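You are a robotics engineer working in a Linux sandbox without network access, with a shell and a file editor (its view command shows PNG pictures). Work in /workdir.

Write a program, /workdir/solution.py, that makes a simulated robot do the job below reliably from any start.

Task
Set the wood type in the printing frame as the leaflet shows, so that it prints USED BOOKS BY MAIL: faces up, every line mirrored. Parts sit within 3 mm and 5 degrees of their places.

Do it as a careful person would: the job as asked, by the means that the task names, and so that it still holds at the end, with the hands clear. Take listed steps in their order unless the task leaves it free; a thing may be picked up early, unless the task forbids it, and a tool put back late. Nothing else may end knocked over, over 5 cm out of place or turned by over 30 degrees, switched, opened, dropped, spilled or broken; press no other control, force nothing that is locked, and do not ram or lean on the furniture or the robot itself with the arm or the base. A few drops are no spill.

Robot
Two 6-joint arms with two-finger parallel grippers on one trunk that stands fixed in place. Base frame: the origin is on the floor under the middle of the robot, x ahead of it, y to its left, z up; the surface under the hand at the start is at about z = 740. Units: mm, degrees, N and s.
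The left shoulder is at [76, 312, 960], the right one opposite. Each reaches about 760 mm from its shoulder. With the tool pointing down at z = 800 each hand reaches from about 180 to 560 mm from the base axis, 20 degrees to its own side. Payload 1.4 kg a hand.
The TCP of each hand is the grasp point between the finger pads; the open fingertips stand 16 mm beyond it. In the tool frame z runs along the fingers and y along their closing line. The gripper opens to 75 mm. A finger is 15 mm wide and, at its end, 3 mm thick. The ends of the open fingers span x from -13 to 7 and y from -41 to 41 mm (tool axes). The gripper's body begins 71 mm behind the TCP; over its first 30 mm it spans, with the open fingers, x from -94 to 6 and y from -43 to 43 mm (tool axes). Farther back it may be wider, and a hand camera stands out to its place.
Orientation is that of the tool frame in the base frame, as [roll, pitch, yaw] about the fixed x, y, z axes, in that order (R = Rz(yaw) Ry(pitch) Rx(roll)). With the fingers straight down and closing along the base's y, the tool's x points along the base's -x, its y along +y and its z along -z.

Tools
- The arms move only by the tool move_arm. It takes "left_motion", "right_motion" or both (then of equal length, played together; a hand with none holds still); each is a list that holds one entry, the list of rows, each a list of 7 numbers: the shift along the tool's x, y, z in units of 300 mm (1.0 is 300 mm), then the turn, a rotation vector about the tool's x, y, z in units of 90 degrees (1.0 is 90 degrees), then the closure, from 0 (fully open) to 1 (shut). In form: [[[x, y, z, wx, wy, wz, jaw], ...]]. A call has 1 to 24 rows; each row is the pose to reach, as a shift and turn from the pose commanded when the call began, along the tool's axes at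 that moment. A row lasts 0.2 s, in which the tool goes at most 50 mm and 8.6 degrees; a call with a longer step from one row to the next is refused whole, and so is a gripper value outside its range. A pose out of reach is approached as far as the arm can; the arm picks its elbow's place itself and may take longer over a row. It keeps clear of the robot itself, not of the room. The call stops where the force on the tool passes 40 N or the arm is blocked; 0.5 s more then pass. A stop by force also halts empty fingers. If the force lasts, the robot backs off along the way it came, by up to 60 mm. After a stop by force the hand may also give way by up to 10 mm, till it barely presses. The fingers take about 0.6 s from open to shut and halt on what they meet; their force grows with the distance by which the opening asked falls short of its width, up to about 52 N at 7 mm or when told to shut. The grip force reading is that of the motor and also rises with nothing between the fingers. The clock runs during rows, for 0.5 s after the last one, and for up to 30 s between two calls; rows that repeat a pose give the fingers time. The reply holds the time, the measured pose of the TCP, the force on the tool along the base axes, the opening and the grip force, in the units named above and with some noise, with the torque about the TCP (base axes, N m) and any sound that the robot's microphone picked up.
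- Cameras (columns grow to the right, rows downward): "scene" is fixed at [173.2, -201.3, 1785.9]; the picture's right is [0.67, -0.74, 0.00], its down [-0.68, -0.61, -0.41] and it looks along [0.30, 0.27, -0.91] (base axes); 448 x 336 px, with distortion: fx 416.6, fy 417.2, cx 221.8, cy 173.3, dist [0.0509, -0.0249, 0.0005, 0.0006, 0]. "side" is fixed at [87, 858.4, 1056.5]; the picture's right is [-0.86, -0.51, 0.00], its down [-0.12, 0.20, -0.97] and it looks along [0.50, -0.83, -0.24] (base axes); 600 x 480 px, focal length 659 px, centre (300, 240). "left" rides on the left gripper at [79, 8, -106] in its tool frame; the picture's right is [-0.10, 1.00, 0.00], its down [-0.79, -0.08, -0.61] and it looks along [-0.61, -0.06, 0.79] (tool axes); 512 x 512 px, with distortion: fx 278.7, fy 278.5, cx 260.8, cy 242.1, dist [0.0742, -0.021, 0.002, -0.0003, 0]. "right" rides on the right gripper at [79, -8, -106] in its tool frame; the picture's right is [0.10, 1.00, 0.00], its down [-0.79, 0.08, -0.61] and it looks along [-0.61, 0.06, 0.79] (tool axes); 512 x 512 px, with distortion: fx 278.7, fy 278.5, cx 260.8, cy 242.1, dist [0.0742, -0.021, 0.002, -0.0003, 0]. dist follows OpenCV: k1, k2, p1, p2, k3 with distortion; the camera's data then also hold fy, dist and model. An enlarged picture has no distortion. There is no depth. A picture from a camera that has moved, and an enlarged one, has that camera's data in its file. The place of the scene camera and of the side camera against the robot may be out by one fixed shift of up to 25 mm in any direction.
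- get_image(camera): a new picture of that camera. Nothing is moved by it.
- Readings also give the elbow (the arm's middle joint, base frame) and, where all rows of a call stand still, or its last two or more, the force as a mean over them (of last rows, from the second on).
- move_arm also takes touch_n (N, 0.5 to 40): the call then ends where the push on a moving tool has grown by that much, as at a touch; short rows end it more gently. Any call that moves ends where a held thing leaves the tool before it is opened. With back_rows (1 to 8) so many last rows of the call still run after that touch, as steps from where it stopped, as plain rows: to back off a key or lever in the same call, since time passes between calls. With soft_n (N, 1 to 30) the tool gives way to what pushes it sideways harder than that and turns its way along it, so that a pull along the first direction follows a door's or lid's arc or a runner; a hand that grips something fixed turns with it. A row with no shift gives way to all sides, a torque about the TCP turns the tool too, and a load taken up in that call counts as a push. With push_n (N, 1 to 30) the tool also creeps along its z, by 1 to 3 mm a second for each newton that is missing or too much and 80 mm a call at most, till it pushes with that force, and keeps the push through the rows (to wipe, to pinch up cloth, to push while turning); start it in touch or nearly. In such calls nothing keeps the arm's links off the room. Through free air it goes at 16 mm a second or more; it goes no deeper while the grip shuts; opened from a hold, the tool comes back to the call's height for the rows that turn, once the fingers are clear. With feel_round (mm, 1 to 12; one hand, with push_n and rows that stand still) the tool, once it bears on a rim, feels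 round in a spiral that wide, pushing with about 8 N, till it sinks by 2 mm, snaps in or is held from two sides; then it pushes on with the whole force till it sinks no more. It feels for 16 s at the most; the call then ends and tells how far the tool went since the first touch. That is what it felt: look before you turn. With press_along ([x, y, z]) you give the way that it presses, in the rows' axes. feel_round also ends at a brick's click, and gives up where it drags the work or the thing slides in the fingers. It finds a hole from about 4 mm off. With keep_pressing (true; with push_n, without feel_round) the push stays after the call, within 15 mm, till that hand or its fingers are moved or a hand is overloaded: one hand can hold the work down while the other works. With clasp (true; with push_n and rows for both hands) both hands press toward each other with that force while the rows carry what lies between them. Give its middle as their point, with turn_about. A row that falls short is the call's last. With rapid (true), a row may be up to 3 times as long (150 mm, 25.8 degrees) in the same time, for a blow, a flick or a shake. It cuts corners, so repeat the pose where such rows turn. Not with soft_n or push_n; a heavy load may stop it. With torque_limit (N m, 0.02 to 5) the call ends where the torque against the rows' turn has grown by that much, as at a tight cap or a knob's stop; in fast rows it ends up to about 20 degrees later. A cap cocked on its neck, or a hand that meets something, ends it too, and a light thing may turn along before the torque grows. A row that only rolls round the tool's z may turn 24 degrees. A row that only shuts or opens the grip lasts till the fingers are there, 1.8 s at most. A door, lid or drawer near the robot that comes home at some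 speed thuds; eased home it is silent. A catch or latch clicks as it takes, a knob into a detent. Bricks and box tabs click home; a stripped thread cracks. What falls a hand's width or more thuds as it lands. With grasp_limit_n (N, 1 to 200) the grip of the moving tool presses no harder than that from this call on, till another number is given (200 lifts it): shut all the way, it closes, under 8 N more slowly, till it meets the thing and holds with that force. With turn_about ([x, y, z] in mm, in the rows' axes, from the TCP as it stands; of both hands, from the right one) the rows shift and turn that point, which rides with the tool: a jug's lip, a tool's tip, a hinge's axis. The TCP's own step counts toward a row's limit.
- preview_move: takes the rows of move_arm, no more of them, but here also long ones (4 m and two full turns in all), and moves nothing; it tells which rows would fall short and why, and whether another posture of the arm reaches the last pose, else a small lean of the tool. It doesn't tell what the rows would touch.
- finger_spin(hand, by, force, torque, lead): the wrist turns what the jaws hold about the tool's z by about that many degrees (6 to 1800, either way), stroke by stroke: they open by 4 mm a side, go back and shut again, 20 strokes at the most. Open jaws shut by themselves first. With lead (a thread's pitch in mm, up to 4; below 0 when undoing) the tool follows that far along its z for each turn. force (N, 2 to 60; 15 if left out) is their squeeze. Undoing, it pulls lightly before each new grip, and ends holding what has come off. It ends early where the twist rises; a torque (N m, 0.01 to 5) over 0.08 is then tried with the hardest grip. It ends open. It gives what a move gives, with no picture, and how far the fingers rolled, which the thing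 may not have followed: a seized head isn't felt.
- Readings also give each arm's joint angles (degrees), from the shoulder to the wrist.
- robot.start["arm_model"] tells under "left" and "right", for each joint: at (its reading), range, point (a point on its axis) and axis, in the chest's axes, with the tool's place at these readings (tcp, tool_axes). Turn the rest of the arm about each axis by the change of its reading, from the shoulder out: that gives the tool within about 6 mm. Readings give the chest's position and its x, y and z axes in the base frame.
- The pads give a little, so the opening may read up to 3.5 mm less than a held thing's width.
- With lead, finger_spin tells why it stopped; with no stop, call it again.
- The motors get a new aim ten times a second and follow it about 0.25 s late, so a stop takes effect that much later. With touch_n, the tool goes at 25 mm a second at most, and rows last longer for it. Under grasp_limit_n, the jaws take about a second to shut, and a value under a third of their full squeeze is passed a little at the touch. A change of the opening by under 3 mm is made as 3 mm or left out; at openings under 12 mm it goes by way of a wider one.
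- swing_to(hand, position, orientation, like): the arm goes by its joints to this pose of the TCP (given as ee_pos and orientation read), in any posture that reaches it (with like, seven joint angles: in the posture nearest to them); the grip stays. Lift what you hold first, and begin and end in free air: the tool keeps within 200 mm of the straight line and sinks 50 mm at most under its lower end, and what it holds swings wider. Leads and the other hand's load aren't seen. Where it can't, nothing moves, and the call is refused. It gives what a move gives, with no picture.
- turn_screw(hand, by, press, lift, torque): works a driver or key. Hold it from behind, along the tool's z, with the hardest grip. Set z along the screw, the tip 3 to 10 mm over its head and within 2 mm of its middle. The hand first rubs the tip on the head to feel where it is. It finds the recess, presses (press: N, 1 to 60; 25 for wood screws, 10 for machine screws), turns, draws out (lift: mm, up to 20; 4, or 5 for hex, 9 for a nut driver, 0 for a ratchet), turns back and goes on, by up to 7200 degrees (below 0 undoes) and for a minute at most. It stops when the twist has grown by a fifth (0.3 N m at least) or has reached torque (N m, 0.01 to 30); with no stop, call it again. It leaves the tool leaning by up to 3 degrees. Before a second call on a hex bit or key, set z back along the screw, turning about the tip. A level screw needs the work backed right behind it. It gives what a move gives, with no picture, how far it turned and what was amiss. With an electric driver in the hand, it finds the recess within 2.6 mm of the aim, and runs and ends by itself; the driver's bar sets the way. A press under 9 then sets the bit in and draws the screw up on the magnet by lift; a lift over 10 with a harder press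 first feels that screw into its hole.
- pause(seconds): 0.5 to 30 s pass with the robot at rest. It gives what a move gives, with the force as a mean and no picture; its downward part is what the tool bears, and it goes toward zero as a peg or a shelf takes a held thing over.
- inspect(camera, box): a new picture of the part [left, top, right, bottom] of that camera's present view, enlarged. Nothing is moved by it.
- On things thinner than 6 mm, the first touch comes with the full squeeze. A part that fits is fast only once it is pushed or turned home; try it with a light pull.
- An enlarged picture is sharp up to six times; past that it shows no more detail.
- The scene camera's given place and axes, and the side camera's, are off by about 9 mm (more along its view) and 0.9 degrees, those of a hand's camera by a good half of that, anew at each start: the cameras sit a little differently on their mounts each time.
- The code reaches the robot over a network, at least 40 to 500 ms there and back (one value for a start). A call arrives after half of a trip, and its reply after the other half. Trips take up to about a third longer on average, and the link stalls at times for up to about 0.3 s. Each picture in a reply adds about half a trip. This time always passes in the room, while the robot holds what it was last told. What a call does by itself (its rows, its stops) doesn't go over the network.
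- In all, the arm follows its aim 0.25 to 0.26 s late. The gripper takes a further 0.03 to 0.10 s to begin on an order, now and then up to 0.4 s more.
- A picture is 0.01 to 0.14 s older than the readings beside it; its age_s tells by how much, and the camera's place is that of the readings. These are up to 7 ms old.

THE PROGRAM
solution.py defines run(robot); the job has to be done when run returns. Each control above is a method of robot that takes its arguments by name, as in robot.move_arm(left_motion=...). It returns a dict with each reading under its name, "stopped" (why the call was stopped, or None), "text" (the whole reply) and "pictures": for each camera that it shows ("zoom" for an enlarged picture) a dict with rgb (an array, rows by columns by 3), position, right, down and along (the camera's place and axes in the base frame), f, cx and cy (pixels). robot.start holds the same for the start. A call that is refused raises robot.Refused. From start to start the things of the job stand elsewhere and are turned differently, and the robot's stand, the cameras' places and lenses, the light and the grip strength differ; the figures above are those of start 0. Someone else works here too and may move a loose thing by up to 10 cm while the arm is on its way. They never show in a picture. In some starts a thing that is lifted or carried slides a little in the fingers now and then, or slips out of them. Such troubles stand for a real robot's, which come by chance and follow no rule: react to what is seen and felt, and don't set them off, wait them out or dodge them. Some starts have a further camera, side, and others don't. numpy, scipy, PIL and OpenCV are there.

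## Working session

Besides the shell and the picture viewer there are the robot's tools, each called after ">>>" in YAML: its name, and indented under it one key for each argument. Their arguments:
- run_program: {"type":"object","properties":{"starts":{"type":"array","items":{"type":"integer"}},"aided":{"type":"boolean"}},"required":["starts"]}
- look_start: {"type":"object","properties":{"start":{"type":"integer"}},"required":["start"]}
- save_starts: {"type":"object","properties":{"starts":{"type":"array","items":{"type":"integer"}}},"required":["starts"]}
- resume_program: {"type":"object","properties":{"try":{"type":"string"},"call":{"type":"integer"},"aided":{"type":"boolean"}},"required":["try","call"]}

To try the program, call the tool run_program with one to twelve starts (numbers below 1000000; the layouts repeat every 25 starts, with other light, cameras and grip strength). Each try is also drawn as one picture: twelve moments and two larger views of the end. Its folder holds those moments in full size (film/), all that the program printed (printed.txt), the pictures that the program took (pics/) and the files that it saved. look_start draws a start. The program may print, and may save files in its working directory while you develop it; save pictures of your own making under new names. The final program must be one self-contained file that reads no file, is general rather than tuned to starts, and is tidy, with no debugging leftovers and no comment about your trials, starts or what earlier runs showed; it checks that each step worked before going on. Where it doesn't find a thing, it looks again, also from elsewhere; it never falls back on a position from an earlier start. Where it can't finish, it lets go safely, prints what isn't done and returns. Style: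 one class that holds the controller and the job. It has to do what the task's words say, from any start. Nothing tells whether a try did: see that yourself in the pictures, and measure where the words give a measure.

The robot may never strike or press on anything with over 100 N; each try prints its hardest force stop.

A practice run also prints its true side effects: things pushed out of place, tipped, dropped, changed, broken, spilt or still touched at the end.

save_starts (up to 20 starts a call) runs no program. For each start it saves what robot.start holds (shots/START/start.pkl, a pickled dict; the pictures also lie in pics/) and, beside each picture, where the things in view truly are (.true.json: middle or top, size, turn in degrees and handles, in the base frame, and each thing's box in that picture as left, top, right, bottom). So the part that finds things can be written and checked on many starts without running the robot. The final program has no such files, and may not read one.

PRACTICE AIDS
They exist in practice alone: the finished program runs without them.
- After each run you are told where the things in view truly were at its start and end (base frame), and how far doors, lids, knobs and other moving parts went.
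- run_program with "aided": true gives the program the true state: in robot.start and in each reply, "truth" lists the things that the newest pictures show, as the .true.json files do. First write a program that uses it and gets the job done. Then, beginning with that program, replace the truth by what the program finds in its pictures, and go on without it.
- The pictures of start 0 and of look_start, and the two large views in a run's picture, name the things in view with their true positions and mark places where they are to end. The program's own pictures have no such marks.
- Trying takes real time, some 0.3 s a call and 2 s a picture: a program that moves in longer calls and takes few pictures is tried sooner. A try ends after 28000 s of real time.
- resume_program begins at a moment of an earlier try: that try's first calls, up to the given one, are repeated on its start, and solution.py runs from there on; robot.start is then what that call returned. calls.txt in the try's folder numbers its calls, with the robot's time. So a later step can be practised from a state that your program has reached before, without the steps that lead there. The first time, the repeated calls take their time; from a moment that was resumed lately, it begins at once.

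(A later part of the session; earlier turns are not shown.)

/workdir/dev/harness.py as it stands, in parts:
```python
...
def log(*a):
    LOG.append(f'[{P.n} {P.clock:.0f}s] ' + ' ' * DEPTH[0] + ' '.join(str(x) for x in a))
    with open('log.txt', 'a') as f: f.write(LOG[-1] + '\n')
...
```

>>> run_program:
  starts: [8,9,10,11]

```text
start 8: the program ran to its end; ended at 1532 s after 822 calls; force stops 0; side effects: none; picture: runs/027_start8/film.png
truly, at the start (base frame, mm): printing frame middle [501.0, -14.0, 749.0], turned 71.0 degrees; star block middle [635.0, 270.0, 756.0], turned -89.0 degrees; letter u block middle [527.0, 252.0, 756.0], turned 84.0 degrees; letter s block middle [475.0, 198.0, 756.0], turned -90.0 degrees; letter e block middle [555.0, 342.0, 756.0], turned -88.0 degrees; letter d block middle [475.0, -310.0, 756.0], turned -89.0 degrees; star block middle [635.0, -238.0, 756.0], turned -89.0 degrees; large letter b block middle [475.0, 342.0, 756.0], turned -87.0 degrees; large letter o block middle [555.0, -238.0, 756.0], turned -94.0 degrees; large letter o block middle [555.0, 198.0, 756.0], turned -95.0 degrees; large letter k block middle [475.0, -382.0, 756.0], turned -86.0 degrees; large letter s block middle [635.0, 342.0, 756.0], turned -89.0 degrees; letter b block middle [475.0, 270.0, 756.0], turned -87.0 degrees; letter y block middle [475.0, -238.0, 756.0], turned -92.0 degrees; blank block middle [574.0, -325.0, 754.0], turned 149.0 degrees; letter m block middle [635.0, 198.0, 756.0], turned -93.0 degrees
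truly, at the end (base frame, mm): printing frame middle [496.0, -17.0, 749.0], turned 71.0 degrees; star block middle [418.0, -60.0, 758.0], turned 72.0 degrees; letter u block middle [452.0, 37.0, 758.0], turned 71.0 degrees; letter s block middle [444.0, 12.0, 758.0], turned 72.0 degrees; letter e block middle [436.0, -10.0, 758.0], turned 72.0 degrees; letter d block middle [428.0, -33.0, 758.0], turned 72.0 degrees; star block middle [462.0, 65.0, 758.0], turned 71.0 degrees; large letter b block middle [516.0, 45.0, 758.0], turned 71.0 degrees; large letter o block middle [494.0, -20.0, 758.0], turned 71.0 degrees; large letter o block middle [506.0, 13.0, 758.0], turned 71.0 degrees; large letter k block middle [483.0, -52.0, 758.0], turned 71.0 degrees; large letter s block middle [473.0, -82.0, 758.0], turned 71.0 degrees; letter b block middle [573.0, 29.0, 758.0], turned 71.0 degrees; letter y block middle [565.0, 5.0, 758.0], turned 71.0 degrees; blank block middle [558.0, -15.0, 756.0], turned -109.0 degrees; letter m block middle [550.0, -38.0, 758.0], turned 71.0 degrees
Taking stock again: dropped L.
Taking stock again: dropped Y.
Taking stock again: the S block is no longer where it lay.
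The type is set, and the frame stands 7 mm from where it stood.
set 18 real 1248 s; calls 822 ; mishaps 7

start 9: the program ran to its end; ended at 5532 s after 2565 calls; force stops 9, the hardest at 50 N; side effects: none; picture: runs/027_start9/film.png
truly, at the start (base frame, mm): printing frame middle [566.0, 0.0, 749.0], turned -12.0 degrees; star block middle [635.0, 320.0, 756.0], turned -89.0 degrees; letter u block middle [555.0, 320.0, 756.0], turned -91.0 degrees; letter s block middle [475.0, 248.0, 756.0], turned -90.0 degrees; letter e block middle [555.0, 392.0, 756.0], turned -88.0 degrees; letter d block middle [475.0, -260.0, 756.0], turned -89.0 degrees; star block middle [635.0, -188.0, 756.0], turned -89.0 degrees; large letter b block middle [475.0, 392.0, 756.0], turned -87.0 degrees; large letter o block middle [555.0, -188.0, 756.0], turned -94.0 degrees; large letter o block middle [555.0, 248.0, 756.0], turned -95.0 degrees; large letter k block middle [475.0, -332.0, 756.0], turned -86.0 degrees; large letter s block middle [635.0, 392.0, 756.0], turned -89.0 degrees; letter b block middle [475.0, 320.0, 756.0], turned -87.0 degrees; letter y block middle [475.0, -188.0, 756.0], turned -92.0 degrees; blank block middle [574.0, -255.0, 754.0], turned 9.0 degrees; letter m block middle [635.0, 248.0, 756.0], turned -93.0 degrees
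truly, at the end (base frame, mm): printing frame middle [372.0, 0.0, 749.0], turned -12.0 degrees; star block middle [319.0, 72.0, 758.0], turned -12.0 degrees; letter u block middle [419.0, 50.0, 758.0], turned -12.0 degrees; letter s block middle [393.0, 55.0, 758.0], turned -12.0 degrees; letter e block middle [371.0, 61.0, 758.0], turned -12.0 degrees; letter d block middle [348.0, 65.0, 758.0], turned -12.0 degrees; star block middle [449.0, 44.0, 758.0], turned -12.0 degrees; large letter b block middle [437.0, -14.0, 758.0], turned -12.0 degrees; large letter o block middle [403.0, -7.0, 758.0], turned -12.0 degrees; large letter o block middle [369.0, 1.0, 758.0], turned 168.0 degrees; large letter k block middle [336.0, 8.0, 758.0], turned -12.0 degrees; large letter s block middle [305.0, 15.0, 758.0], turned -12.0 degrees; letter b block middle [475.0, 320.0, 756.0], turned -87.0 degrees; letter y block middle [475.0, -188.0, 756.0], turned -92.0 degrees; blank block middle [402.0, 52.0, 780.0], turned -57.0 degrees; letter m block middle [359.0, -57.0, 758.0], turned -12.0 degrees
easured one.
Taking stock again: dropped S.
Taking stock again: the S block cannot be gripped.
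Taking stock again: dropped S.
Taking stock again: dropped large S.
Taking stock again: dropped large S.
Taking stock again: dropped large S.
Taking stock again: the large S block is no longer where it lay.
Taking stock again: dropped large S.
Taking stock again: the right arm stopped: stopped in row 18 (right hand): the force on the tool passed its limit at 40 N (the readings are from after the stop); the commanded pose is now the measured one.
Taking stock again: the right arm stopped: stopped in row 18 (right hand): the force on the tool passed its limit at 40 N (the readings are from after the stop); the commanded pose is now the measured one.
Taking stock again: the right arm stopped: stopped in row 16 (right hand): the force on the tool passed its limit at 50 N (the readings are from after the stop); the commanded pose is now the measured one.
Taking stock again: the right arm stopped: stopped in row 16 (right hand): the force on the tool passed its limit at 49 N (the readings are from after the stop); the commanded pose is now the measured one.
Taking stock again: the right arm stopped: stopped in row 12 (right hand): the force on the tool passed its limit at 40 N (the readings are from after the stop); the commanded pose is now the measured one.
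Taking stock again: the E block cannot be gripped.
Taking stock again: dropped large O.
Taking stock again: dropped large O.
Taking stock again: dropped I.
Taking stock again: dropped M.
Taking stock again: dropped M.
Taking stock again: dropped blank.
Taking stock again: the right arm stopped: stopped in row 15 (right hand): the force on the tool passed its limit at 40 N (the readings are from after the stop); the commanded pose is now the measured one.
Taking stock again: the right arm stopped: stopped in row 15 (right hand): the force on the tool passed its limit at 40 N (the readings are from after the stop); the commanded pose is now the measured one.
Taking stock again: the right arm stopped: stopped in row 13 (right hand): the force on the tool passed its limit at 48 N (the readings are from after the stop); the commanded pose is now the measured one.
Taking stock again: the right arm stopped: stopped in row 8 (right hand): the force on the tool passed its limit at 49 N (the readings are from after the stop); the commanded pose is now the measured one.
time is up
set 14 real 4217 s; calls 2565 ; mishaps 72

start 10: the program ran to its end; ended at 5162 s after 3070 calls; force stops 0; side effects: none; picture: runs/027_start10/film.png
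truly, at the start (base frame, mm): printing frame middle [525.0, -19.0, 749.0], turned -112.0 degrees; star block middle [635.0, 270.0, 756.0], turned -89.0 degrees; letter u block middle [555.0, 270.0, 756.0], turned -91.0 degrees; letter s block middle [475.0, 198.0, 756.0], turned -90.0 degrees; letter e block middle [555.0, 342.0, 756.0], turned -88.0 degrees; letter d block middle [475.0, -310.0, 756.0], turned -89.0 degrees; star block middle [635.0, -238.0, 756.0], turned -89.0 degrees; large letter b block middle [475.0, 342.0, 756.0], turned -87.0 degrees; large letter o block middle [555.0, -238.0, 756.0], turned -94.0 degrees; large letter o block middle [555.0, 198.0, 756.0], turned -95.0 degrees; large letter k block middle [475.0, -382.0, 756.0], turned -86.0 degrees; large letter s block middle [635.0, 342.0, 756.0], turned -89.0 degrees; letter b block middle [475.0, 270.0, 756.0], turned -87.0 degrees; letter y block middle [475.0, -238.0, 756.0], turned -92.0 degrees; blank block middle [585.0, -291.0, 754.0], turned -134.0 degrees; letter m block middle [635.0, 198.0, 756.0], turned -93.0 degrees
truly, at the end (base frame, mm): printing frame middle [370.0, -18.0, 749.0], turned -114.0 degrees; star block middle [227.0, -151.0, 756.0], turned -159.0 degrees; letter u block middle [555.0, 270.0, 756.0], turned -91.0 degrees; letter s block middle [474.0, 200.0, 756.0], turned -89.0 degrees; letter e block middle [555.0, 342.0, 756.0], turned -88.0 degrees; letter d block middle [412.0, -69.0, 758.0], turned -113.0 degrees; star block middle [450.0, 19.0, 758.0], turned -114.0 degrees; large letter b block middle [475.0, 342.0, 756.0], turned -87.0 degrees; large letter o block middle [528.0, -151.0, 752.0], turned -29.0 degrees; large letter o block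 middle [555.0, 198.0, 756.0], turned -95.0 degrees; large letter k block middle [475.0, -382.0, 756.0], turned -86.0 degrees; large letter s block middle [635.0, 342.0, 756.0], turned -89.0 degrees; letter b block middle [475.0, 270.0, 756.0], turned -87.0 degrees; letter y block middle [475.0, -238.0, 756.0], turned -92.0 degrees; blank block middle [585.0, -291.0, 754.0], turned -134.0 degrees; letter m block middle [635.0, 198.0, 756.0], turned -93.0 degrees
Taking stock again: dropped star.
Taking stock again: dropped D.
Taking stock again: the left hand is held up.
Taking stock again: the D block is no longer where it lay.
Taking stock again: the left hand is held up.
Taking stock again: the left hand is held up.
Taking stock again: the left hand is held up.
Taking stock again: the left hand is held up.
Taking stock again: the left hand is held up.
Taking stock again: dropped D.
Taking stock again: dropped D.
Taking stock again: dropped D.
Taking stock again: dropped D.
Taking stock again: dropped L.
Taking stock again: the right arm stopped: stopped in row 8 (right hand): the held thing left the tool; the commanded pose is now the measured one.
Taking stock again: the D block is no longer where it lay.
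Taking stock again: the D block is no longer where it lay.
Taking stock again: the D block is no longer where it lay.
Taking stock again: the D block is no longer where it lay.
Taking stock again: the D block is no longer where it lay.
Taking stock again: the D block is no longer where it lay.
Taking stock again: the D block is no longer where it lay.
Taking stock again: the D block is no longer where it lay.
Taking stock again: the D block is no longer where it lay.
Taking stock again: the D block is no longer where it lay.
Taking stock again: the D block is no longer where it lay.
Taking stock again: the D block is no longer where it lay.
Taking stock again: the D block is no longer where it lay.
Taking stock again: the D block is no longer where it lay.
time is up
set 1 real 4204 s; calls 3070 ; mishaps 90

start 11: the program ran to its end; ended at 5416 s after 2756 calls; force stops 0; side effects: none; picture: runs/027_start11/film.png
truly, at the start (base frame, mm): printing frame middle [550.0, 23.0, 749.0], turned 31.0 degrees; star block middle [635.0, 320.0, 756.0], turned -89.0 degrees; letter u block middle [555.0, 320.0, 756.0], turned -91.0 degrees; letter s block middle [475.0, 248.0, 756.0], turned -90.0 degrees; letter e block middle [555.0, 392.0, 756.0], turned -88.0 degrees; letter d block middle [459.0, -261.0, 756.0], turned -92.0 degrees; star block middle [623.0, -199.0, 756.0], turned -92.0 degrees; large letter b block middle [475.0, 392.0, 756.0], turned -87.0 degrees; large letter o block middle [544.0, -194.0, 756.0], turned -98.0 degrees; large letter o block middle [555.0, 248.0, 756.0], turned -95.0 degrees; large letter k block middle [455.0, -333.0, 756.0], turned -90.0 degrees; large letter s block middle [635.0, 392.0, 756.0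], turned -89.0 degrees; letter b block middle [475.0, 320.0, 756.0], turned -87.0 degrees; letter y block middle [464.0, -189.0, 756.0], turned -95.0 degrees; blank block middle [580.0, -259.0, 754.0], turned 173.0 degrees; letter m block middle [635.0, 248.0, 756.0], turned -93.0 degrees
truly, at the end (base frame, mm): printing frame middle [381.0, 19.0, 749.0], turned 31.0 degrees; star block middle [407.0, 103.0, 758.0], turned -149.0 degrees; letter u block middle [380.0, 88.0, 758.0], turned 31.0 degrees; letter s block middle [358.0, 74.0, 758.0], turned 31.0 degrees; letter e block middle [339.0, 62.0, 758.0], turned 31.0 degrees; letter d block middle [318.0, 50.0, 758.0], turned 31.0 degrees; star block middle [293.0, 35.0, 758.0], turned -149.0 degrees; large letter b block middle [437.0, 53.0, 758.0], turned 31.0 degrees; large letter o block middle [378.0, 17.0, 758.0], turned 31.0 degrees; large letter o block middle [408.0, 35.0, 758.0], turned -149.0 degrees; large letter k block middle [348.0, 0.0, 758.0], turned 31.0 degrees; large letter s block middle [322.0, -16.0, 758.0], turned 31.0 degrees; letter b block middle [475.0, 320.0, 756.0], turned -87.0 degrees; letter y block middle [464.0, -189.0, 756.0], turned -95.0 degrees; blank block middle [213.0, -117.0, 747.0], turned 1.0 degrees; letter m block middle [635.0, 248.0, 756.0], turned -93.0 degrees
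: dropped star.
Taking stock again: dropped star.
Taking stock again: dropped star.
Taking stock again: dropped star.
Taking stock again: dropped star.
Taking stock again: dropped star.
Taking stock again: dropped D.
Taking stock again: dropped D.
Taking stock again: dropped E.
Taking stock again: the E block cannot be gripped.
Taking stock again: the E block is no longer where it lay.
Taking stock again: dropped E.
Taking stock again: dropped star.
Taking stock again: dropped star.
Taking stock again: dropped large O.
Taking stock again: dropped L.
Taking stock again: the L block cannot be gripped.
Taking stock again: the L block is no longer where it lay.
Taking stock again: the L block is no longer where it lay.
Taking stock again: the L block cannot be gripped.
Taking stock again: the L block cannot be gripped.
Taking stock again: the L block cannot be gripped.
Taking stock again: the L block cannot be gripped.
Taking stock again: the L block cannot be gripped.
Taking stock again: the L block is no longer where it lay.
Taking stock again: the L block is no longer where it lay.
Taking stock again: the L block cannot be gripped.
Taking stock again: the L block cannot be gripped.
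Taking stock again: the L block cannot be gripped.
Taking stock again: the L block is no longer where it lay.
Taking stock again: the L block is no longer where it lay.
Taking stock again: the L block cannot be gripped.
Taking stock again: the L block cannot be gripped.
Taking stock again: the L block is no longer where it lay.
Taking stock again: the L block cannot be gripped.
Taking stock again: the L block cannot be gripped.
Taking stock again: the L block cannot be gripped.
Taking stock again: the L block is no longer where it lay.
Taking stock again: the L block is no longer where it lay.
Taking stock again: the L block cannot be gripped.
Taking stock again: the L block cannot be gripped.
Taking stock again: the L block cannot be gripped.
Taking stock again: the L block cannot be gripped.
Taking stock again: the L block cannot be gripped.
Taking stock again: the L block cannot be gripped.
Taking stock again: the L block cannot be gripped.
Taking stock again: the L block cannot be gripped.
Taking stock again: the L block is no longer where it lay.
Taking stock again: the L block is no longer where it lay.
Taking stock again: the L block is no longer where it lay.
Taking stock again: the L block is no longer where it lay.
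time is up
set 11 real 4212 s; calls 2756 ; mishaps 99
```

```bash
cd /workdir && cat > dev/tl.py <<'E'
import sys,re
run=sys.argv[1]; a,b=(int(x) for x in sys.argv[2:4]) if len(sys.argv)>3 else (0,10**6)
L=open(f'/workdir/runs/{run}/log.txt').read().split('\n'); last=''
for i,l in enumerate(L):
    if not l.startswith('['): continue
    n=int(l.split()[0][1:])
    if not a<=n<=b: continue
    t=l.split('] ',1)[1].strip(); o=None
    if t.startswith('DROP'): o=re.sub(r' +',' ',t)
    elif t.startswith('search view'): o='  search '+re.sub(r' +',' ',L[i+1].split('] ',1)[1].strip()) if '->' in L[i+1] else '  search none '+re.sub(r' +',' ',t[12:40])
    elif t.startswith('!!') and '!!' not in L[i-1]: o='  '+t[:130]
    elif t.startswith('press') or t.startswith('unseat'): o='  '+t
    elif t.startswith('identify') and 'None' not in t[:40] and n>150 and 't0.' not in t.split('score')[0] and 't1.' not in t.split('score')[0]: o='  '+re.sub(r' +',' ',t.split('} [')[0])
    if o: print(n,o)
E
python3 dev/tl.py 027_start9 | cut -c1-150
```

```text
143   !! drive RuntimeError('the left arm stopped: stopped in row 15 (left hand): the held thing left the tool; the commanded pose is no
169   search -> {shape=star T=<[340.2 81.4 757.5] y167.3 t31.5> score=0.90 gain=949.42}
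276 DROP S <[307.7 58.5 791.3] y-13.1 t8.9> in frame [-80.6 39.1 75.9]
278   !! insert RuntimeError('dropped S')
303   search -> {shape=S T=<[317.4 47. 776.5] ty1.4 t17.1> score=0.68 gain=515.16}
307   search -> {shape=S T=<[331.5 44. 770.3] y100.5 t109.7> score=0.60 gain=520.78}
310   search -> {shape=S T=<[319.5 56.5 764.8] y18.8 t91.1> score=0.65 gain=576.37}
313   search -> {shape=S T=<[324.1 43.4 769.6] ty70.2 t47.8> score=0.76 gain=610.38}
313   !! advance RuntimeError('the S block cannot be gripped')
339   search -> {shape=S T=<[316.4 39.5 762.7] y176.0 t47.8> score=0.46 gain=557.59}
344   search -> {shape=S T=<[315.1 33.2 759.9] y167.6 t31.1> score=0.82 gain=543.87}
356 DROP S <[462.3 9.6 786.4] y-6.9 t0.2> in frame [82.1 35.1 66.2]
358   !! put_down RuntimeError('dropped S')
385   search -> {shape=S T=<[463.6 8.9 760. ] y-6.8 t0.9> score=0.91 gain=340.20}
503 DROP large S <[395.7 20. 791.4] y-12.2 t8.6> in frame [13.5 19.7 76.1]
505   !! insert RuntimeError('dropped large S')
528   search -> {shape=large S T=<[398.5 22.7 761.6] y-11.9 t34.6> score=0.95 gain=612.84}
557 DROP large S <[368.3 67.5 791.1] y0.3 t9.1> in frame [-22.4 60. 75.8]
559   !! insert RuntimeError('dropped large S')
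595   search -> {shape=large S T=<[367.7 66.6 770.3] y0.8 t0.3> score=0.92 gain=792.06}
599   search none [416.2 31.6 767.4] [E]
602   search none [416.2 31.6 767.4] [E]
605   search none [443.5 498.4 760. ] [E]
607   search none [443.5 566.6 760. ] [E]
609   search none [505. 498.4 760. ] [E]
675   search none [505. 566.6 760. ] [E]
678   search none [ 612.2 -562.5 760. ] [E]
680   search none [ 663.2 -562.5 760. ] [E]
683   search none [441.9 466.9 760. ] [E]
685   search -> {shape=E T=<[473.7 404.8 769.9] ty92.1 t17.8> score=1.00 gain=43.00}
686   unseat slot(S,9,59)
696 DROP large S <[428.2 92.4 788.9] y90.9 t0.6> in frame [ 30.3 100.6 69.9]
698   !! put_down RuntimeError('dropped large S')
721   identify [431.5 141. 740. ] {shape=large S T=<[436.3 131.4 756.3] y-59.8 t91.2> score=0.91
752   identify [379. 196.5 740. ] {shape=large S T=<[377.6 185.7 758.3] y90.5 t91.2> score=0.99
758   search -> {shape=large S T=<[372.2 207.5 758.4] y79.8 t90.0> score=0.85 gain=1478.17}
765   search -> {shape=large S T=<[375.8 200.8 765. ] ty-73.7 t24.7> score=0.94 gain=1935.93}
770   search -> {shape=large S T=<[372.2 188. 757.6] y91.7 t90.0> score=0.85 gain=1239.27}
776   search none [372.6 198. 758.1] [large S
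776   !! sight RuntimeError('the large S block is no longer where it lay')
795   identify [379. 196.5 740. ] {shape=large S T=<[377.6 185.7 758.2] y90.6 t91.2> score=0.99
800   search -> {shape=large S T=<[372.3 207.5 758.4] y80.0 t90.0> score=0.85 gain=1474.08}
810 DROP large S <[350.1 61.8 802.8] y103.3 t90.3> in frame [-30.7 45.6 80.2]
812   !! put_down RuntimeError('dropped large S')
846   search -> {shape=large S T=<[358.3 52.2 766.5] y118.4 t80.4> score=1.00 gain=1024.09}
850   search none [437.9 498.4 760. ] [E]
852   search none [437.9 566.6 760. ] [E]
854   !! drive RuntimeError('the right arm stopped: stopped in row 18 (right hand): the force on the tool passed its limit at 40 N (the 
890   search -> {shape=large S T=<[358.4 54.8 774.8] y90.7 t81.7> score=0.76 gain=1224.28}
895   search -> {shape=D T=<[351.8 63.2 746.4] y-12.0 t8.2> score=0.63 gain=226.98}
897   search none [437.5 498.4 760. ] [E]
899   search none [437.5 566.6 760. ] [E]
901   search none [502. 498.4 760. ] [E]
965   search none [502. 566.6 760. ] [E]
967   !! drive RuntimeError('the right arm stopped: stopped in row 18 (right hand): the force on the tool passed its limit at 40 N (the 
1006   search -> {shape=large S T=<[359.4 55.2 773.3] y-90.1 t82.5> score=0.69 gain=1201.96}
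1011   search none [434.1 497.2 760. ] [D,E]
1013   search none [434.1 566.2 760. ] [D,E]
1015   search none [500.9 497.2 760. ] [D,E]
1080   !! drive RuntimeError('the right arm stopped: stopped in row 16 (right hand): the force on the tool passed its limit at 50 N (the 
1116   search -> {shape=large S T=<[359.4 55. 773.1] y90.1 t82.4> score=0.71 gain=1205.01}
1121   search none [438.6 497.2 760. ] [D,E]
1123   search none [438.6 566.2 760. ] [D,E]
1125   search none [502.4 497.2 760. ] [D,E]
1194   !! drive RuntimeError('the right arm stopped: stopped in row 16 (right hand): the force on the tool passed its limit at 49 N (the 
1230   search -> {shape=large S T=<[358.8 54.5 773.9] y89.7 t82.3> score=0.74 gain=1223.63}
1235   search none [438.6 496.1 760. ] [D,E]
1237   search none [438.6 565.9 760. ] [D,E]
1239   search none [502.4 496.1 760. ] [D,E]
1306   search none [502.4 565.9 760. ] [D,E]
1308   search none [475.2 348.8 760. ] [D,E]
1310   search none [438.5 471. 760. ] [D,E]
1312   search none [476. 422.2 760. ] [D,E]
1314   search none [470.8 447.8 760. ] [D,E]
1316   search -> {shape=E T=<[560. 266. 766.] ty85.2 t54.0> score=1.00 gain=61.47}
1318   search none [497. 471. 760.] [D,E]
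1320   search none [522.5 545.2 760. ] [D,E]
1322   search none [635.8 632.2 760. ] [D,E]
1325   search -> {shape=D T=<[ 567.1 -248.1 763.4] y-96.3 t84.4> score=0.89 gain=133.47}
1328   !! drive RuntimeError('the right arm stopped: stopped in row 12 (right hand): the force on the tool passed its limit at 40 N (the 
1363   search -> {shape=large S T=<[358.8 55.5 774.4] y89.3 t82.9> score=0.72 gain=1221.59}
1367   search -> {shape=D T=<[350. 64.1 745.8] y-12.3 t5.2> score=0.75 gain=220.72}
1371   search none [428.5 496.1 760. ] [E]
1373   search none [428.5 565.9 760. ] [E]
1375   search none [499. 496.1 760. ] [E]
1441   search none [499. 565.9 760. ] [E]
1443   search -> {shape=E T=<[476. 317.6 768. ] ty92.8 t27.1> score=0.94 gain=37.38}
1445   search none [439.6 469.9 760. ] [E]
1447   search none [455.4 447.8 760. ] [E]
1449   search none [475.2 422.2 760. ] [E]
1451   search none [493.6 447.8 760. ] [E]
1453   search -> {shape=E T=<[565.7 258.8 751.5] y89.6 t34.9> score=1.00 gain=52.29}
1458   search -> {shape=large S T=<[349. 64. 772.4] y-81.4 t78.0> score=0.88 gain=2640.46}
1463   search -> {shape=large S T=<[362. 40.9 781.4] y106.7 t85.8> score=0.65 gain=1213.60}
1466   search -> {shape=large S T=<[353.8 57.5 785.7] y-22.4 t87.4> score=0.79 gain=519.79}
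1469   search -> {shape=large S T=<[355.6 40.8 788.6] y-77.2 t79.3> score=0.78 gain=612.07}
1472   search -> {shape=large S T=<[361.4 38.8 784.1] y106.3 t91.2> score=0.95 gain=1232.55}
1507   search -> {shape=E T=<[378.4 59.3 746.3] y-11.9 t11.5> score=0.79 gain=301.35}
1511   search none [405.2 89.2 760. ] [D]
1515   search none [405.2 89.2 760. ] [D]
1519   search none [447.6 498.4 760. ] [D]
1521   search none [447.6 566.6 760. ] [D]
1584   search none [505.4 498.4 760. ] [D]
1586   search none [505.4 566.6 760. ] [D]
1589   search none [ 616. -562.5 760. ] [D]
1592   search -> {shape=D T=<[557.4 252.1 762. ] y-59.2 t102.8> score=1.00 gain=69.14}
1593   !! advance RuntimeError('the E block cannot be gripped')
1677 DROP large O <[362.9 14.6 794. ] y45.6 t9.3> in frame [-13. 7.6 78.6]
1679   !! insert RuntimeError('dropped large O')
1700   search -> {shape=large O T=<[385.7 4.4 783.4] y-36.4 t95.1> score=0.51 gain=1396.34}
1705   search -> {shape=large O T=<[381.8 3.4 784.6] y-167.7 t97.3> score=0.88 gain=1147.68}
1709   search -> {shape=large O T=<[383.8 2.4 775.6] y-117.2 t90.0> score=0.85 gain=1249.35}
1725 DROP large O <[428.1 -43. 798.2] y85.3 t30.9> in frame [ 43.9 -33.6 82.3]
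1727   !! put_down RuntimeError('dropped large O')
1749   search -> {shape=large O T=<[424.3 -44.1 760.2] y-91.1 t0.9> score=0.81 gain=629.13}
1892 DROP I <[ 478. -236.9 787.7] y-1.1 t0.3> in frame [ 150.4 -218.4 69.6]
1894   !! put_down RuntimeError('dropped I')
1985 DROP M <[337. -85.7 795. ] y-16.2 t8.9> in frame [-22. -88. 79.6]
1987   !! insert RuntimeError('dropped M')
2003   identify [298. -92.2 740. ] {shape=M T=<[ 293.5 -102.2 762.7] y-17.9 t90.1> score=0.88
2007   search -> {shape=M T=<[301.5 -81.6 757.9] y-17.0 t58.4> score=0.83 gain=2152.56}
2012   search -> {shape=M T=<[297.5 -82.1 758. ] y73.4 t91.0> score=1.00 gain=1069.08}
2023 DROP M <[321.5 -30.2 799.7] y30.9 t51.4> in frame [-43. -37.3 78.5]
2025   !! put_down RuntimeError('dropped M')
2054   search -> {shape=M T=<[328.4 -27.2 771. ] y31.3 t0.9> score=0.89 gain=614.71}
2090 DROP blank <[413.1 58. 787.4] y-57.7 t8.7> in frame [17.8 65.6 73.1]
2092   !! insert RuntimeError('dropped blank')
2122   search -> {shape=S T=<[413.4 42. 773.3] y-51.4 t108.0> score=0.92 gain=608.31}
2126   search none [433. 496.1 760. ] [blank]
2128   search none [433. 565.9 760. ] [blank]
2130   search none [500.5 496.1 760. ] [blank]
2188   search none [500.5 565.9 760. ] [blank]
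2190   search none [437.4 471. 760. ] [blank]
2192   search none [450.9 447.8 760. ] [blank]
2194   search none [489.1 447.8 760. ] [blank]
2196   search none [524. 545.2 760. ] [blank]
2198   search none [635.8 632.2 760. ] [blank]
2200   search none [478.5 474.8 760. ] [blank]
2202   !! drive RuntimeError('the right arm stopped: stopped in row 15 (right hand): the force on the tool passed its limit at 40 N (the 
2230   search -> {shape=S T=<[402.6 57.2 767. ] y-64.6 t71.1> score=0.97 gain=635.94}
2234   search none [429.6 496.1 760. ] [blank]
2236   search none [429.6 565.9 760. ] [blank]
2238   search none [499.4 496.1 760. ] [blank]
2295   search none [499.4 565.9 760. ] [blank]
2297   search none [439.6 469.9 760. ] [blank]
2299   search none [467. 447. 760.] [blank]
2301   search none [497.4 469.9 760. ] [blank]
2303   search none [522.5 545.2 760. ] [blank]
2305   search none [637.2 632.2 760. ] [blank]
2307   !! drive RuntimeError('the right arm stopped: stopped in row 15 (right hand): the force on the tool passed its limit at 40 N (the 
2334   search -> {shape=S T=<[402.5 57.7 768. ] y113.2 t72.9> score=0.92 gain=626.92}
2338   search none [430.8 496.1 760. ] [blank]
2340   search none [430.8 565.9 760. ] [blank]
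2342   search none [499.8 496.1 760. ] [blank]
2399   search none [499.8 565.9 760. ] [blank]
2401   search none [439.6 471.4 760. ] [blank]
2403   search none [460.2 447.8 760. ] [blank]
2405   search none [524.8 544.5 760. ] [blank]
2407   search none [638. 632.2 760. ] [blank]
2409   search none [480. 472.5 760. ] [blank]
2411   !! drive RuntimeError('the right arm stopped: stopped in row 13 (right hand): the force on the tool passed its limit at 48 N (the 
2443   search -> {shape=S T=<[403.1 58.9 770. ] y134.3 t73.0> score=0.80 gain=601.45}
2447   search none [430.8 496.1 760. ] [blank]
2449   search none [430.8 565.9 760. ] [blank]
2451   search none [499.8 496.1 760. ] [blank]
2518   search none [499.8 565.9 760. ] [blank]
2520   search none [439.6 471.4 760. ] [blank]
2522   search none [454.2 447. 760. ] [blank]
2524   search none [524.8 544.5 760. ] [blank]
2526   search none [637.2 632.2 760. ] [blank]
2528   search none [414.4 474. 760. ] [blank]
2530   search none [479.6 474. 760. ] [blank]
2534   search none [ 440. -447. 760.] [blank]
2535   !! drive RuntimeError('the right arm stopped: stopped in row 8 (right hand): the force on the tool passed its limit at 49 N (the r
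2565   !! rummage Enough()
```

```bash
cd /workdir && python3 dev/tl.py 027_start10 | grep -v "search none" | cut -c1-130 | head -60; echo; python3 dev/tl.py 027_start11 | grep -v "search none" | cut -c1-130 | head -64;  python3 dev/tl.py 027_start8 | cut -c1-130
```

```text
134 DROP star <[480.5 176.7 789.4] y-135.3 t9.2> in frame [-221.3 16.3 74.1]
136   !! insert RuntimeError('dropped star')
165   search -> {shape=star T=<[ 582.1 -301.4 755.2] y27.7 t94.7> score=0.45 gain=388.59}
220 DROP D <[462. 2.1 789. ] y-103.4 t8.8> in frame [-49.5 69.5 74.5]
222   !! insert RuntimeError('dropped D')
253   !! rummage RuntimeError('the left hand is held up')
284   search -> {shape=star T=<[ 595.5 -285.7 759.9] y-115.1 t85.8> score=0.58 gain=348.78}
289   !! sight RuntimeError('the D block is no longer where it lay')
321   !! rummage RuntimeError('the left hand is held up')
353   !! rummage RuntimeError('the left hand is held up')
385   !! rummage RuntimeError('the left hand is held up')
506   search -> {shape=star T=<[ 467.7 -386.1 771. ] ty-85.7 t2.1> score=0.95 gain=90.29}
534   identify [ 380.5 -274.5 740. ] {shape=D T=<[ 384.2 -264.6 760.6] y150.8 t90.9> score=0.97
547   !! rummage RuntimeError('the left hand is held up')
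566   identify [ 380.5 -274.5 740. ] {shape=D T=<[ 384.1 -264.5 761.1] y-29.5 t90.9> score=0.94
579   !! rummage RuntimeError('the left hand is held up')
598   identify [ 380.5 -274.5 740. ] {shape=D T=<[ 384.1 -264.5 761.1] y-29.3 t90.9> score=0.96
698   search -> {shape=star T=<[ 426. -476.9 754.7] y-35.3 t76.4> score=0.53 gain=721.23}
711 DROP D <[437.7 39.5 809. ] y140.2 t90.1> in frame [-77.3 53.2 84.2]
713   !! put_down RuntimeError('dropped D')
731   identify [437.5 105. 740. ] {shape=D T=<[427.3 106.1 756.7] y173.5 t90.0> score=1.00
731   identify [502. 172.5 740. ] {shape=star T=<[496.2 181.7 766.4] y16.1 t89.5> score=0.96
762   identify [502. 172.5 740. ] {shape=D T=<[504.2 165.3 755.1] y-77.6 t89.8> score=1.00
773   search -> {shape=star T=<[ 595.5 -285.6 759.8] y64.8 t85.9> score=0.61 gain=342.38}
777   search -> {shape=D T=<[504.7 155.7 769.8] ty-75.4 t6.8> score=0.69 gain=1959.18}
780   search -> {shape=D T=<[494.8 179.6 763.4] y-77.3 t90.3> score=1.00 gain=1090.86}
791   search -> {shape=D T=<[489.5 180. 768.5] y20.9 t89.8> score=1.00 gain=934.78}
796   search -> {shape=D T=<[488.9 173.4 777.4] y68.3 t116.0> score=0.71 gain=1011.30}
799   search -> {shape=D T=<[500.5 176.3 779.5] ty-80.4 t17.7> score=0.74 gain=1089.47}
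802   search -> {shape=D T=<[489.8 161.3 774.5] y-164.1 t102.8> score=0.88 gain=1289.04}
805   search -> {shape=D T=<[494.7 183.3 769.4] y113.7 t98.4> score=0.80 gain=1139.63}
808   search -> {shape=D T=<[490.6 179.8 768.8] y19.2 t90.6> score=1.00 gain=924.19}
812   search -> {shape=D T=<[508.1 176.9 776.6] y142.7 t116.3> score=0.70 gain=1015.33}
816   search -> {shape=D T=<[488. 192.3 775.3] y-166.6 t90.5> score=0.73 gain=1503.10}
819   search -> {shape=D T=<[488. 175.9 781.5] y69.1 t111.3> score=0.75 gain=939.42}
822   search -> {shape=D T=<[489.3 189.1 781.4] y-168.8 t89.5> score=0.78 gain=1067.07}
835 DROP D <[416. -42.8 807.8] y-163.8 t89.7> in frame [-4.1 60.4 86.1]
837   !! put_down RuntimeError('dropped D')
855   identify [ 589.8 -290.2 740. ] {shape=D T=<[ 581. -299.1 754.8] y36.7 t90.1> score=0.86
859   search -> {shape=star T=<[425.2 -23.8 770.4] y152.0 t92.9> score=1.00 gain=907.50}
891   identify [385. 229.5 740. ] {shape=D T=<[374.9 228.7 757. ] y-0.3 t90.1> score=1.00
974   search -> {shape=star T=<[ 434.2 -472.7 755.3] y125.4 t82.5> score=0.51 gain=473.40}
1006   identify [385. 278.2 740. ] {shape=D T=<[374.6 277.3 757.3] y0.1 t90.2> score=1.00
1011   search -> {shape=star T=<[ 582.1 -301.9 755.7] y-151.8 t94.9> score=0.46 gain=395.20}
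1042   identify [327.2 224.2 740. ] {shape=D T=<[326.3 233. 759. ] y-90.5 t90.1> score=0.98
1047   search -> {shape=star T=<[ 593. -290.1 759.8] y154.1 t89.5> score=0.45 gain=321.10}
1065 DROP D <[452.2 -29.6 808.6] y-171.6 t89.8> in frame [-33.3 66.3 78.5]
1067   !! put_down RuntimeError('dropped D')
1086   identify [ 589.8 -290.2 740. ] {shape=D T=<[ 580.9 -299.1 754.9] y36.6 t90.1> score=0.86
1090   search -> {shape=star T=<[421. -37.5 758.8] y-115.0 t77.2> score=0.74 gain=669.10}
1095   search -> {shape=star T=<[424.4 -34.5 756.2] y81.5 t69.9> score=1.00 gain=816.95}
1099   search -> {shape=star T=<[422.5 -33.9 756. ] y-18.7 t79.7> score=0.61 gain=835.94}
1102   search -> {shape=star T=<[434.6 -44.2 758. ] y-113.1 t89.8> score=0.73 gain=1281.17}
1107   search -> {shape=star T=<[438.5 -41.1 759.7] y157.8 t91.6> score=0.70 gain=1050.48}
1112   search -> {shape=star T=<[437. -40.3 758.8] y157.8 t90.8> score=0.66 gain=1051.43}
1114   search -> {shape=star T=<[436.5 -39.4 758.4] y-22.7 t90.9> score=0.65 gain=1075.75}
1148   search -> {shape=star T=<[ 579.1 -304.4 758.5] y-60.1 t90.8> score=0.46 gain=321.97}
1176 DROP D <[417.9 -68.5 787.8] y-115.2 t9.0> in frame [26. 56.3 72.5]
1178   !! insert RuntimeError('dropped D')
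1196   identify [ 589.8 -289.5 740. ] {shape=D T=<[ 581. -299.1 754.8] y36.5 t90.1> score=0.86

149   !! see_row RuntimeError('the frame is no longer where it stood')
193 DROP star <[350.1 71.1 790.6] y32.4 t8.8> in frame [-3.8 57.5 75.3]
195   !! insert RuntimeError('dropped star')
225   search -> {shape=star T=<[352.9 62.9 756.4] y-155.7 t25.0> score=0.88 gain=927.97}
236 DROP star <[309.7 12.8 785.3] y141.2 t0.2> in frame [-69.4 30.6 67. ]
238   !! put_down RuntimeError('dropped star')
270   search -> {shape=star T=<[311.3 9.8 760.4] y-38.5 t2.7> score=0.94 gain=924.67}
284 DROP star <[ 438.4 -357.6 789.2] y-10.5 t9.2> in frame [-148.1 -354.6 73.9]
286   !! insert RuntimeError('dropped star')
322   search -> {shape=star T=<[ 428.4 -353.5 758.4] y163.8 t53.1> score=0.82 gain=1023.78}
334 DROP star <[279.3 71.1 787.1] y35.9 t0.3> in frame [-61.9 87.1 74.2]
336   !! put_down RuntimeError('dropped star')
364   identify [258.2 108. 740. ] {shape=star T=<[267. 101.1 760.6] y-128.9 t90.5> score=1.00
377 DROP star <[325.7 41.8 787. ] y-32.1 t0.2> in frame [-44.4 45.1 68.8]
379   !! put_down RuntimeError('dropped star')
404   identify [258.2 108. 740. ] {shape=star T=<[266.9 101. 760.6] y-128.5 t90.6> score=1.00
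409   search -> {shape=star T=<[305.9 29. 765.7] y103.5 t88.7> score=0.77 gain=917.51}
418 DROP star <[323.2 51. 792.2] y-152.8 t25.0> in frame [-27.7 57.4 76.7]
420   !! put_down RuntimeError('dropped star')
445   identify [258.2 108. 740. ] {shape=star T=<[266.9 101. 760.7] y-128.4 t90.5> score=1.00
450   search -> {shape=star T=<[327. 44.1 757.4] y29.7 t26.7> score=0.86 gain=952.42}
505 DROP D <[355.1 27.9 789.7] y19.6 t8.7> in frame [-22.6 18.3 74.4]
507   !! insert RuntimeError('dropped D')
525   identify [258.2 108. 740. ] {shape=star T=<[266.8 101.1 760.4] y51.1 t90.7> score=0.97
530   search -> {shape=D T=<[355.2 4.2 765.7] y-149.4 t91.1> score=1.00 gain=780.80}
551 DROP D <[369.3 54.5 811.3] y156.7 t89.9> in frame [ 1.6 51.3 89.6]
553   !! put_down RuntimeError('dropped D')
571   identify [258.2 108. 740. ] {shape=star T=<[266.7 101. 760.5] y51.3 t90.7> score=0.97
577   search -> {shape=D T=<[387.7 88.7 777.6] ty-146.2 t27.2> score=1.00 gain=1162.85}
611   identify [258.2 108. 740. ] {shape=star T=<[266.8 101.1 760.4] y51.1 t90.7> score=0.97
612   identify [364.8 180. 740. ] {shape=D T=<[372.1 183. 761.8] y-60.5 t89.3> score=0.97
642   identify [258.2 107.2 740. ] {shape=star T=<[266.8 101. 760.5] y-128.8 t90.5> score=1.00
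681 DROP E <[301.6 60.5 792.8] y27.4 t9.3> in frame [-51. 73. 77.4]
683   !! insert RuntimeError('dropped E')
701   identify [259. 121.1 740. ] {shape=star T=<[265.1 106.5 760.4] y-118.6 t90.7> score=0.99
781   search -> {shape=E T=<[ 574.9 -262.4 751.6] y172.3 t49.3> score=0.73 gain=694.59}
802   !! advance RuntimeError('the E block cannot be gripped')
822   identify [258.6 120. 740. ] {shape=star T=<[265.1 106.6 760.2] y61.0 t90.8> score=1.00
902   search -> {shape=E T=<[ 588.2 -263.7 762. ] y-71.3 t106.9> score=0.55 gain=668.17}
906   search -> {shape=E T=<[ 570.4 -260.8 749.7] y-161.0 t75.4> score=0.61 gain=779.56}
912   search -> {shape=E T=<[ 587.5 -261.3 753.2] y-84.0 t95.4> score=0.49 gain=616.29}
917   !! sight RuntimeError('the E block is no longer where it lay')
937   identify [259. 120.8 740. ] {shape=star T=<[265.1 106.7 760.4] y61.0 t90.6> score=0.99
1015   search -> {shape=E T=<[ 587.5 -260.1 751.1] y-9.8 t82.6> score=0.69 gain=702.27}
1020   search -> {shape=E T=<[ 586.3 -262.6 763.1] ty-3.0 t10.4> score=0.84 gain=1824.51}
1051   identify [259.4 120.8 740. ] {shape=star T=<[265.1 106.6 760.3] y61.1 t90.7> score=0.99
1090   identify [255.6 111. 740. ] {shape=star T=<[265.2 106.6 760. ] y-118.9 t90.8> score=1.00
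1122   identify [249.6 176.6 740. ] {shape=star T=<[249.8 184.5 762.6] y-91.3 t89.5> score=1.00
1155   identify [249.2 176.2 740. ] {shape=star T=<[249.7 184.4 762.8] y-91.4 t89.7> score=1.00
1156   identify [ 331. -234.8 740. ] {shape=E T=<[ 331.6 -223.4 761.6] y-0.3 t91.6> score=0.92
1160   search -> {shape=E T=<[ 338.3 -234.9 756.2] y-88.9 t85.1> score=0.85 gain=511.32}
1163   search -> {shape=E T=<[ 318.1 -239.4 763. ] y97.2 t91.6> score=0.92 gain=1021.88}
1166   search -> {shape=E T=<[ 336.5 -236.1 758.2] y89.5 t86.5> score=0.94 gain=513.84}
1169   search -> {shape=E T=<[ 336.6 -236.1 759.1] y90.9 t89.9> score=1.00 gain=621.93}
1181 DROP E <[317.8 22. 809.6] y-22.9 t89.7> in frame [-52.3 47.6 89.7]
1183   !! put_down RuntimeError('dropped E')
1204   identify [249.2 176.2 740. ] {shape=star T=<[249.5 184.4 762.6] y-91.7 t89.7> score=1.00
1210   search -> {shape=E T=<[338.7 -11.9 747.9] y175.9 t4.5> score=0.99 gain=326.00}
1215   search -> {shape=E T=<[335.5 -11.6 749.4] y176.6 t1.5> score=0.90 gain=515.56}
1317   identify [367.8 261.8 740. ] {shape=star T=<[357.6 260.9 757.4] y0.5 t90.7> score=0.81
1320   search -> {shape=star T=<[373.2 267.1 755.7] y47.7 t86.4> score=0.45 gain=480.46}
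1324   search -> {shape=star T=<[371.7 257.3 760.7] y-77.6 t89.9> score=0.68 gain=967.35}
1328   search -> {shape=star T=<[373.7 262.8 758.1] y-174.7 t89.9> score=0.83 gain=725.39}
1342 DROP star <[322.5 37.6 805.3] y-153.5 t89.8> in frame [-54.2 46.8 83.6]
434 DROP L <[339.1 3.2 790.6] y74.4 t8.7> in frame [-0.9 34. 75.5]
436   !! insert RuntimeError('dropped L')
461   search -> {shape=L T=<[340.3 3.6 768.9] y71.4 t3.7> score=0.98 gain=482.16}
636 DROP Y <[316.5 16.7 790.1] y118.0 t9.2> in frame [ 1.1 63.4 75.7]
638   !! insert RuntimeError('dropped Y')
661   search -> {shape=Y T=<[316.1 16.9 771.4] y117.8 t0.5> score=0.93 gain=799.33}
665   search -> {shape=S T=<[344.3 -27.8 766.6] y-109.1 t96.2> score=0.75 gain=48.01}
685   search none [334.8 -24.8 765.5] [S] {sha
685   !! sight RuntimeError('the S block is no longer where it lay')
```

```bash
cd /workdir && grep -B6 -m1 "STOP.*force" runs/027_start9/log.txt | cut -c1-220; grep -B9 -m1 "held up" runs/027_start10/log.txt | cut -c1-220;  grep -m12 "identify.*\(blank\|585\|589\|' '\)" runs/027_start10/log.txt | cut -c1-260 | grep -v "shape=\(large\|[A-Z] \|star\)"; grep -B12 -m1 "!! see_row" runs/027_start11/log.txt | cut -c1-200
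```

```text
[850 1762s]    look left [437.9 498.4 760. ] 75 f 543
[850 1762s]    search view [437.9 498.4 760. ] [E]
[851 1768s]    drive left 8 <[447.3 528.1 850. ] ty-64.8 t0.0> miss [-1.7 -1.2  0.5] [-0.4  0.5 -0.1] lead [ 1.4  0.3  0.9  0.3 -0.5 -0.3] F [1.5, 0.4, 0.9] w 24.1
[852 1768s]    look left [437.9 566.6 760. ] 75 f 552
[852 1768s]    search view [437.9 566.6 760. ] [E]
[853 1776s]    drive left 12 <[260. 400. 910.] ty0.0 t0.0> miss [0.4 0.1 1. ] [ 0.1 -0.3 -0.5] lead [ 1.   0.2 -0.2  0.2 -0.2  0.1] F [0.7, -0.1, -0.1] w 24.1
[854 1780s]        STOP stopped in row 18 (right hand): the force on the tool passed its limit at 40 N (the readings are from after the stop); the commanded pose is now the measured one
[249 461s]         SHORT ["left hand out of reach, approached as far as the arm can: row 4 (row 4: the arm would meet the robot's body; short by 16.0 mm and 3.0 degrees)"]
[249 461s]     drive left 27 <[ 194.2 -158.1  858.3] ty-169.2 t0.0> miss [14.6  8.1  4.1] [-0.3  0.1  3.6] lead [0. 0. 0. 0. 0. 0.] F [0.6, -0.4, 2.1] w 45.2
[250 462s]         SHORT ["left hand out of reach, approached as far as the arm can: row 1 (row 1: the arm would meet the robot's body; short by 19.0 mm and 4.0 degrees)"]
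[250 462s]     drive left 1 <[ 194.2 -158.1  858.3] ty-169.2 t0.0> miss [14.5  8.1  4.1] [-0.2  0.1  3.6] lead [0. 0. 0. 0. 0. 0.] F [0.0, 1.0, 0.5] w 45.2
[251 463s]         SHORT ["left hand out of reach, approached as far as the arm can: row 1 (row 1: the arm would meet the robot's body; short by 18.0 mm and 4.0 degrees)"]
[251 463s]     drive left 1 <[ 194.2 -158.1  858.3] ty-169.2 t0.0> miss [14.5  8.2  4. ] [-0.2  0.1  3.6] lead [0. 0. 0. 0. 0. 0.] F [-0.6, 0.1, 0.9] w 45.2
[252 464s]         SHORT ["left hand out of reach, approached as far as the arm can: row 1 (row 1: the arm would meet the robot's body; short by 18.0 mm and 4.0 degrees)"]
[252 464s]     drive left 1 <[ 194.2 -158.1  858.3] ty-169.2 t0.0> miss [14.5  8.2  4. ] [-0.2  0.1  3.6] lead [0. 0. 0. 0. 0. 0.] F [-0.4, 0.4, -0.8] w 45.2
[253 465s]     drive left 1 <[ 208.7 -149.9  862.4] ty-165.6 t0.2> miss [0. 0. 0.] [-0.  0.  0.] lead [-0. -0. -0. -0.  0. -0.] F [-0.1, 0.8, 0.3] w 45.2
[253 465s]     !! rummage RuntimeError('the left hand is held up')
[102 203s]    identify [ 589.8 -289.5  740. ] {shape=blank T=<[ 590.3 -290.5  743.5] y46.1 t0.2> score=1.00} [(' ', 36, 46, 1.0), (' ', 36, -134, 1.0)]
[145 267s]    identify [501.6 172.5 740. ] {shape=blank T=<[501.4 178.  742.6] y106.1 t0.9> score=0.97} [(' ', 36, 106, 0.97), (' ', 36, -74, 0.97), (' ', 36, 81, 0.29), (' ', 36, -99, 0.29)]
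[146 267s]    identify [ 589.8 -289.5  740. ] None [('L', 36, 46, 0.19), ('I', 36, -134, 0.34), ('I', 36, 46, 0.34), ('L', 36, -134, 0.35)]
[150 267s]    identify [ 589.8 -289.5  740. ] None [('L', 36, 46, 0.34), ('I', 36, 46, 0.34), ('I', 36, -134, 0.34), ('L', 36, -134, 0.35)]
[155 267s]    identify [ 589.8 -290.2  740. ] None [('*', 36, 141, 0.6), ('*', 36, -39, 0.6), ('*', 36, 130, 0.46), ('*', 36, -50, 0.46)]
[231 427s]    identify [513.2  -9.  740. ] None [(' ', 36, 61, 0.4), (' ', 36, -119, 0.4), ('Y', 36, -120, 0.41), ('Y', 36, 60, 0.42)]
[232 427s]    identify [501.2 172.1 740. ] {shape=blank T=<[501.4 178.  742.5] y106.1 t0.9> score=1.00} [(' ', 36, 106, 1.0), (' ', 36, -74, 1.0), (' ', 36, 81, 0.28), (' ', 36, -99, 0.28)]
[233 427s]    identify [ 589.8 -289.5  740. ] None [('L', 36, 46, 0.18), ('I', 36, -134, 0.43), ('I', 36, 46, 0.43), ('L', 36, -134, 0.35)]
[242 427s]    identify [ 589.8 -290.2  740. ] None [('*', 36, 141, 0.62), ('*', 36, -39, 0.62), ('*', 36, 130, 0.46), ('*', 36, -50, 0.46)]
[263 475s]    identify [512.5  -9.  740. ] None [(' ', 36, 61, 0.38), (' ', 36, -119, 0.38), ('Y', 36, -120, 0.41), ('Y', 36, 60, 0.42)]
[264 475s]    identify [502.4 172.1 740. ] {shape=blank T=<[501.4 178.  742.6] y-73.9 t0.9> score=0.97} [(' ', 36, -74, 0.97), (' ', 36, 106, 0.97), (' ', 36, -99, 0.28), (' ', 36, 81, 0.28)]
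[265 475s]    identify [ 589.8 -289.5  740. ] None [('L', 36, 46, 0.18), ('I', 36, 46, 0.43), ('I', 36, -134, 0.43), ('L', 36, -134, 0.35)]
[143 274s]   drive left 1 <[294.8  37.8 789. ] ty30.2 t9.2> miss [1.8 0.8 1.3] [-0.2 -0.1  0.2] lead [-0.6 -0.3 -0.5 -0.  -0.1 -0.2] F [-0.8, 0.6, 0.4] w 35.4
[144 275s]   drive left 1 <[294.8  37.8 789. ] ty30.2 t9.2> miss [-1.7  0.4 -1.8] [-0.1 -0.   0.1] lead [ 1.  -0.7  1.4  0.1 -0.1 -0.3] F [0.8, -0.4, -0.6] w 35.4
[145 276s]   drive left 1 <[294.8  37.8 789. ] ty30.2 t9.2> miss [ 0.5 -0.9  0.4] [-0.3 -0.  -0.3] lead [ 0.6  0.2  1.   0.3 -0.1  0. ] F [-0.9, 0.3, -0.6] w 35.4
[146 278s]   drive left 1 <[294.8  37.8 789. ] ty30.2 t9.2> miss [0.4 0.  0.4] [ 0.2 -0.1  0.2] lead [ 0.2  0.2  0.5  0.1  0.  -0.2] F [-0.3, 0.7, 0.5] w 35.4
[146 278s]   align left slot(star,-67,59) <[-63.5  61.1  24.8] y0.0 t9.0> [1.50,1.20,1.20,1.50,..]
[147 278s]      look left [295.5  35.6 759. ] 90 f 428
[147 278s]     row [-2.2  2.9 -0.4 -0.   0.3 -0.4] 0.54 7
[147 278s]     hold [  1.1   0.1 -23.9   0.1   1.    0.1] score 0.87 23
[147 278s]    held [ 4.3  2.7 19.   9.4 -0.7  0.4]
[147 278s]    -> <[379.6  20.7 739.7] y30.2 t0.3>
[148 283s]   drive left 10 <[295.7  35.8 775.1] ty30.1 t0.8> miss [-0.6  1.1  1.1] [ 0.5  0.2 -0.1] lead [ 0.2  0.2  0.5  0.1  0.  -0.2] F [-0.2, 0.2, 4.3] w 35.4
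[149 283s]     look left [295.5  35.6 759. ] 90 f 405
[149 283s]     !! see_row RuntimeError('the frame is no longer where it stood')
```

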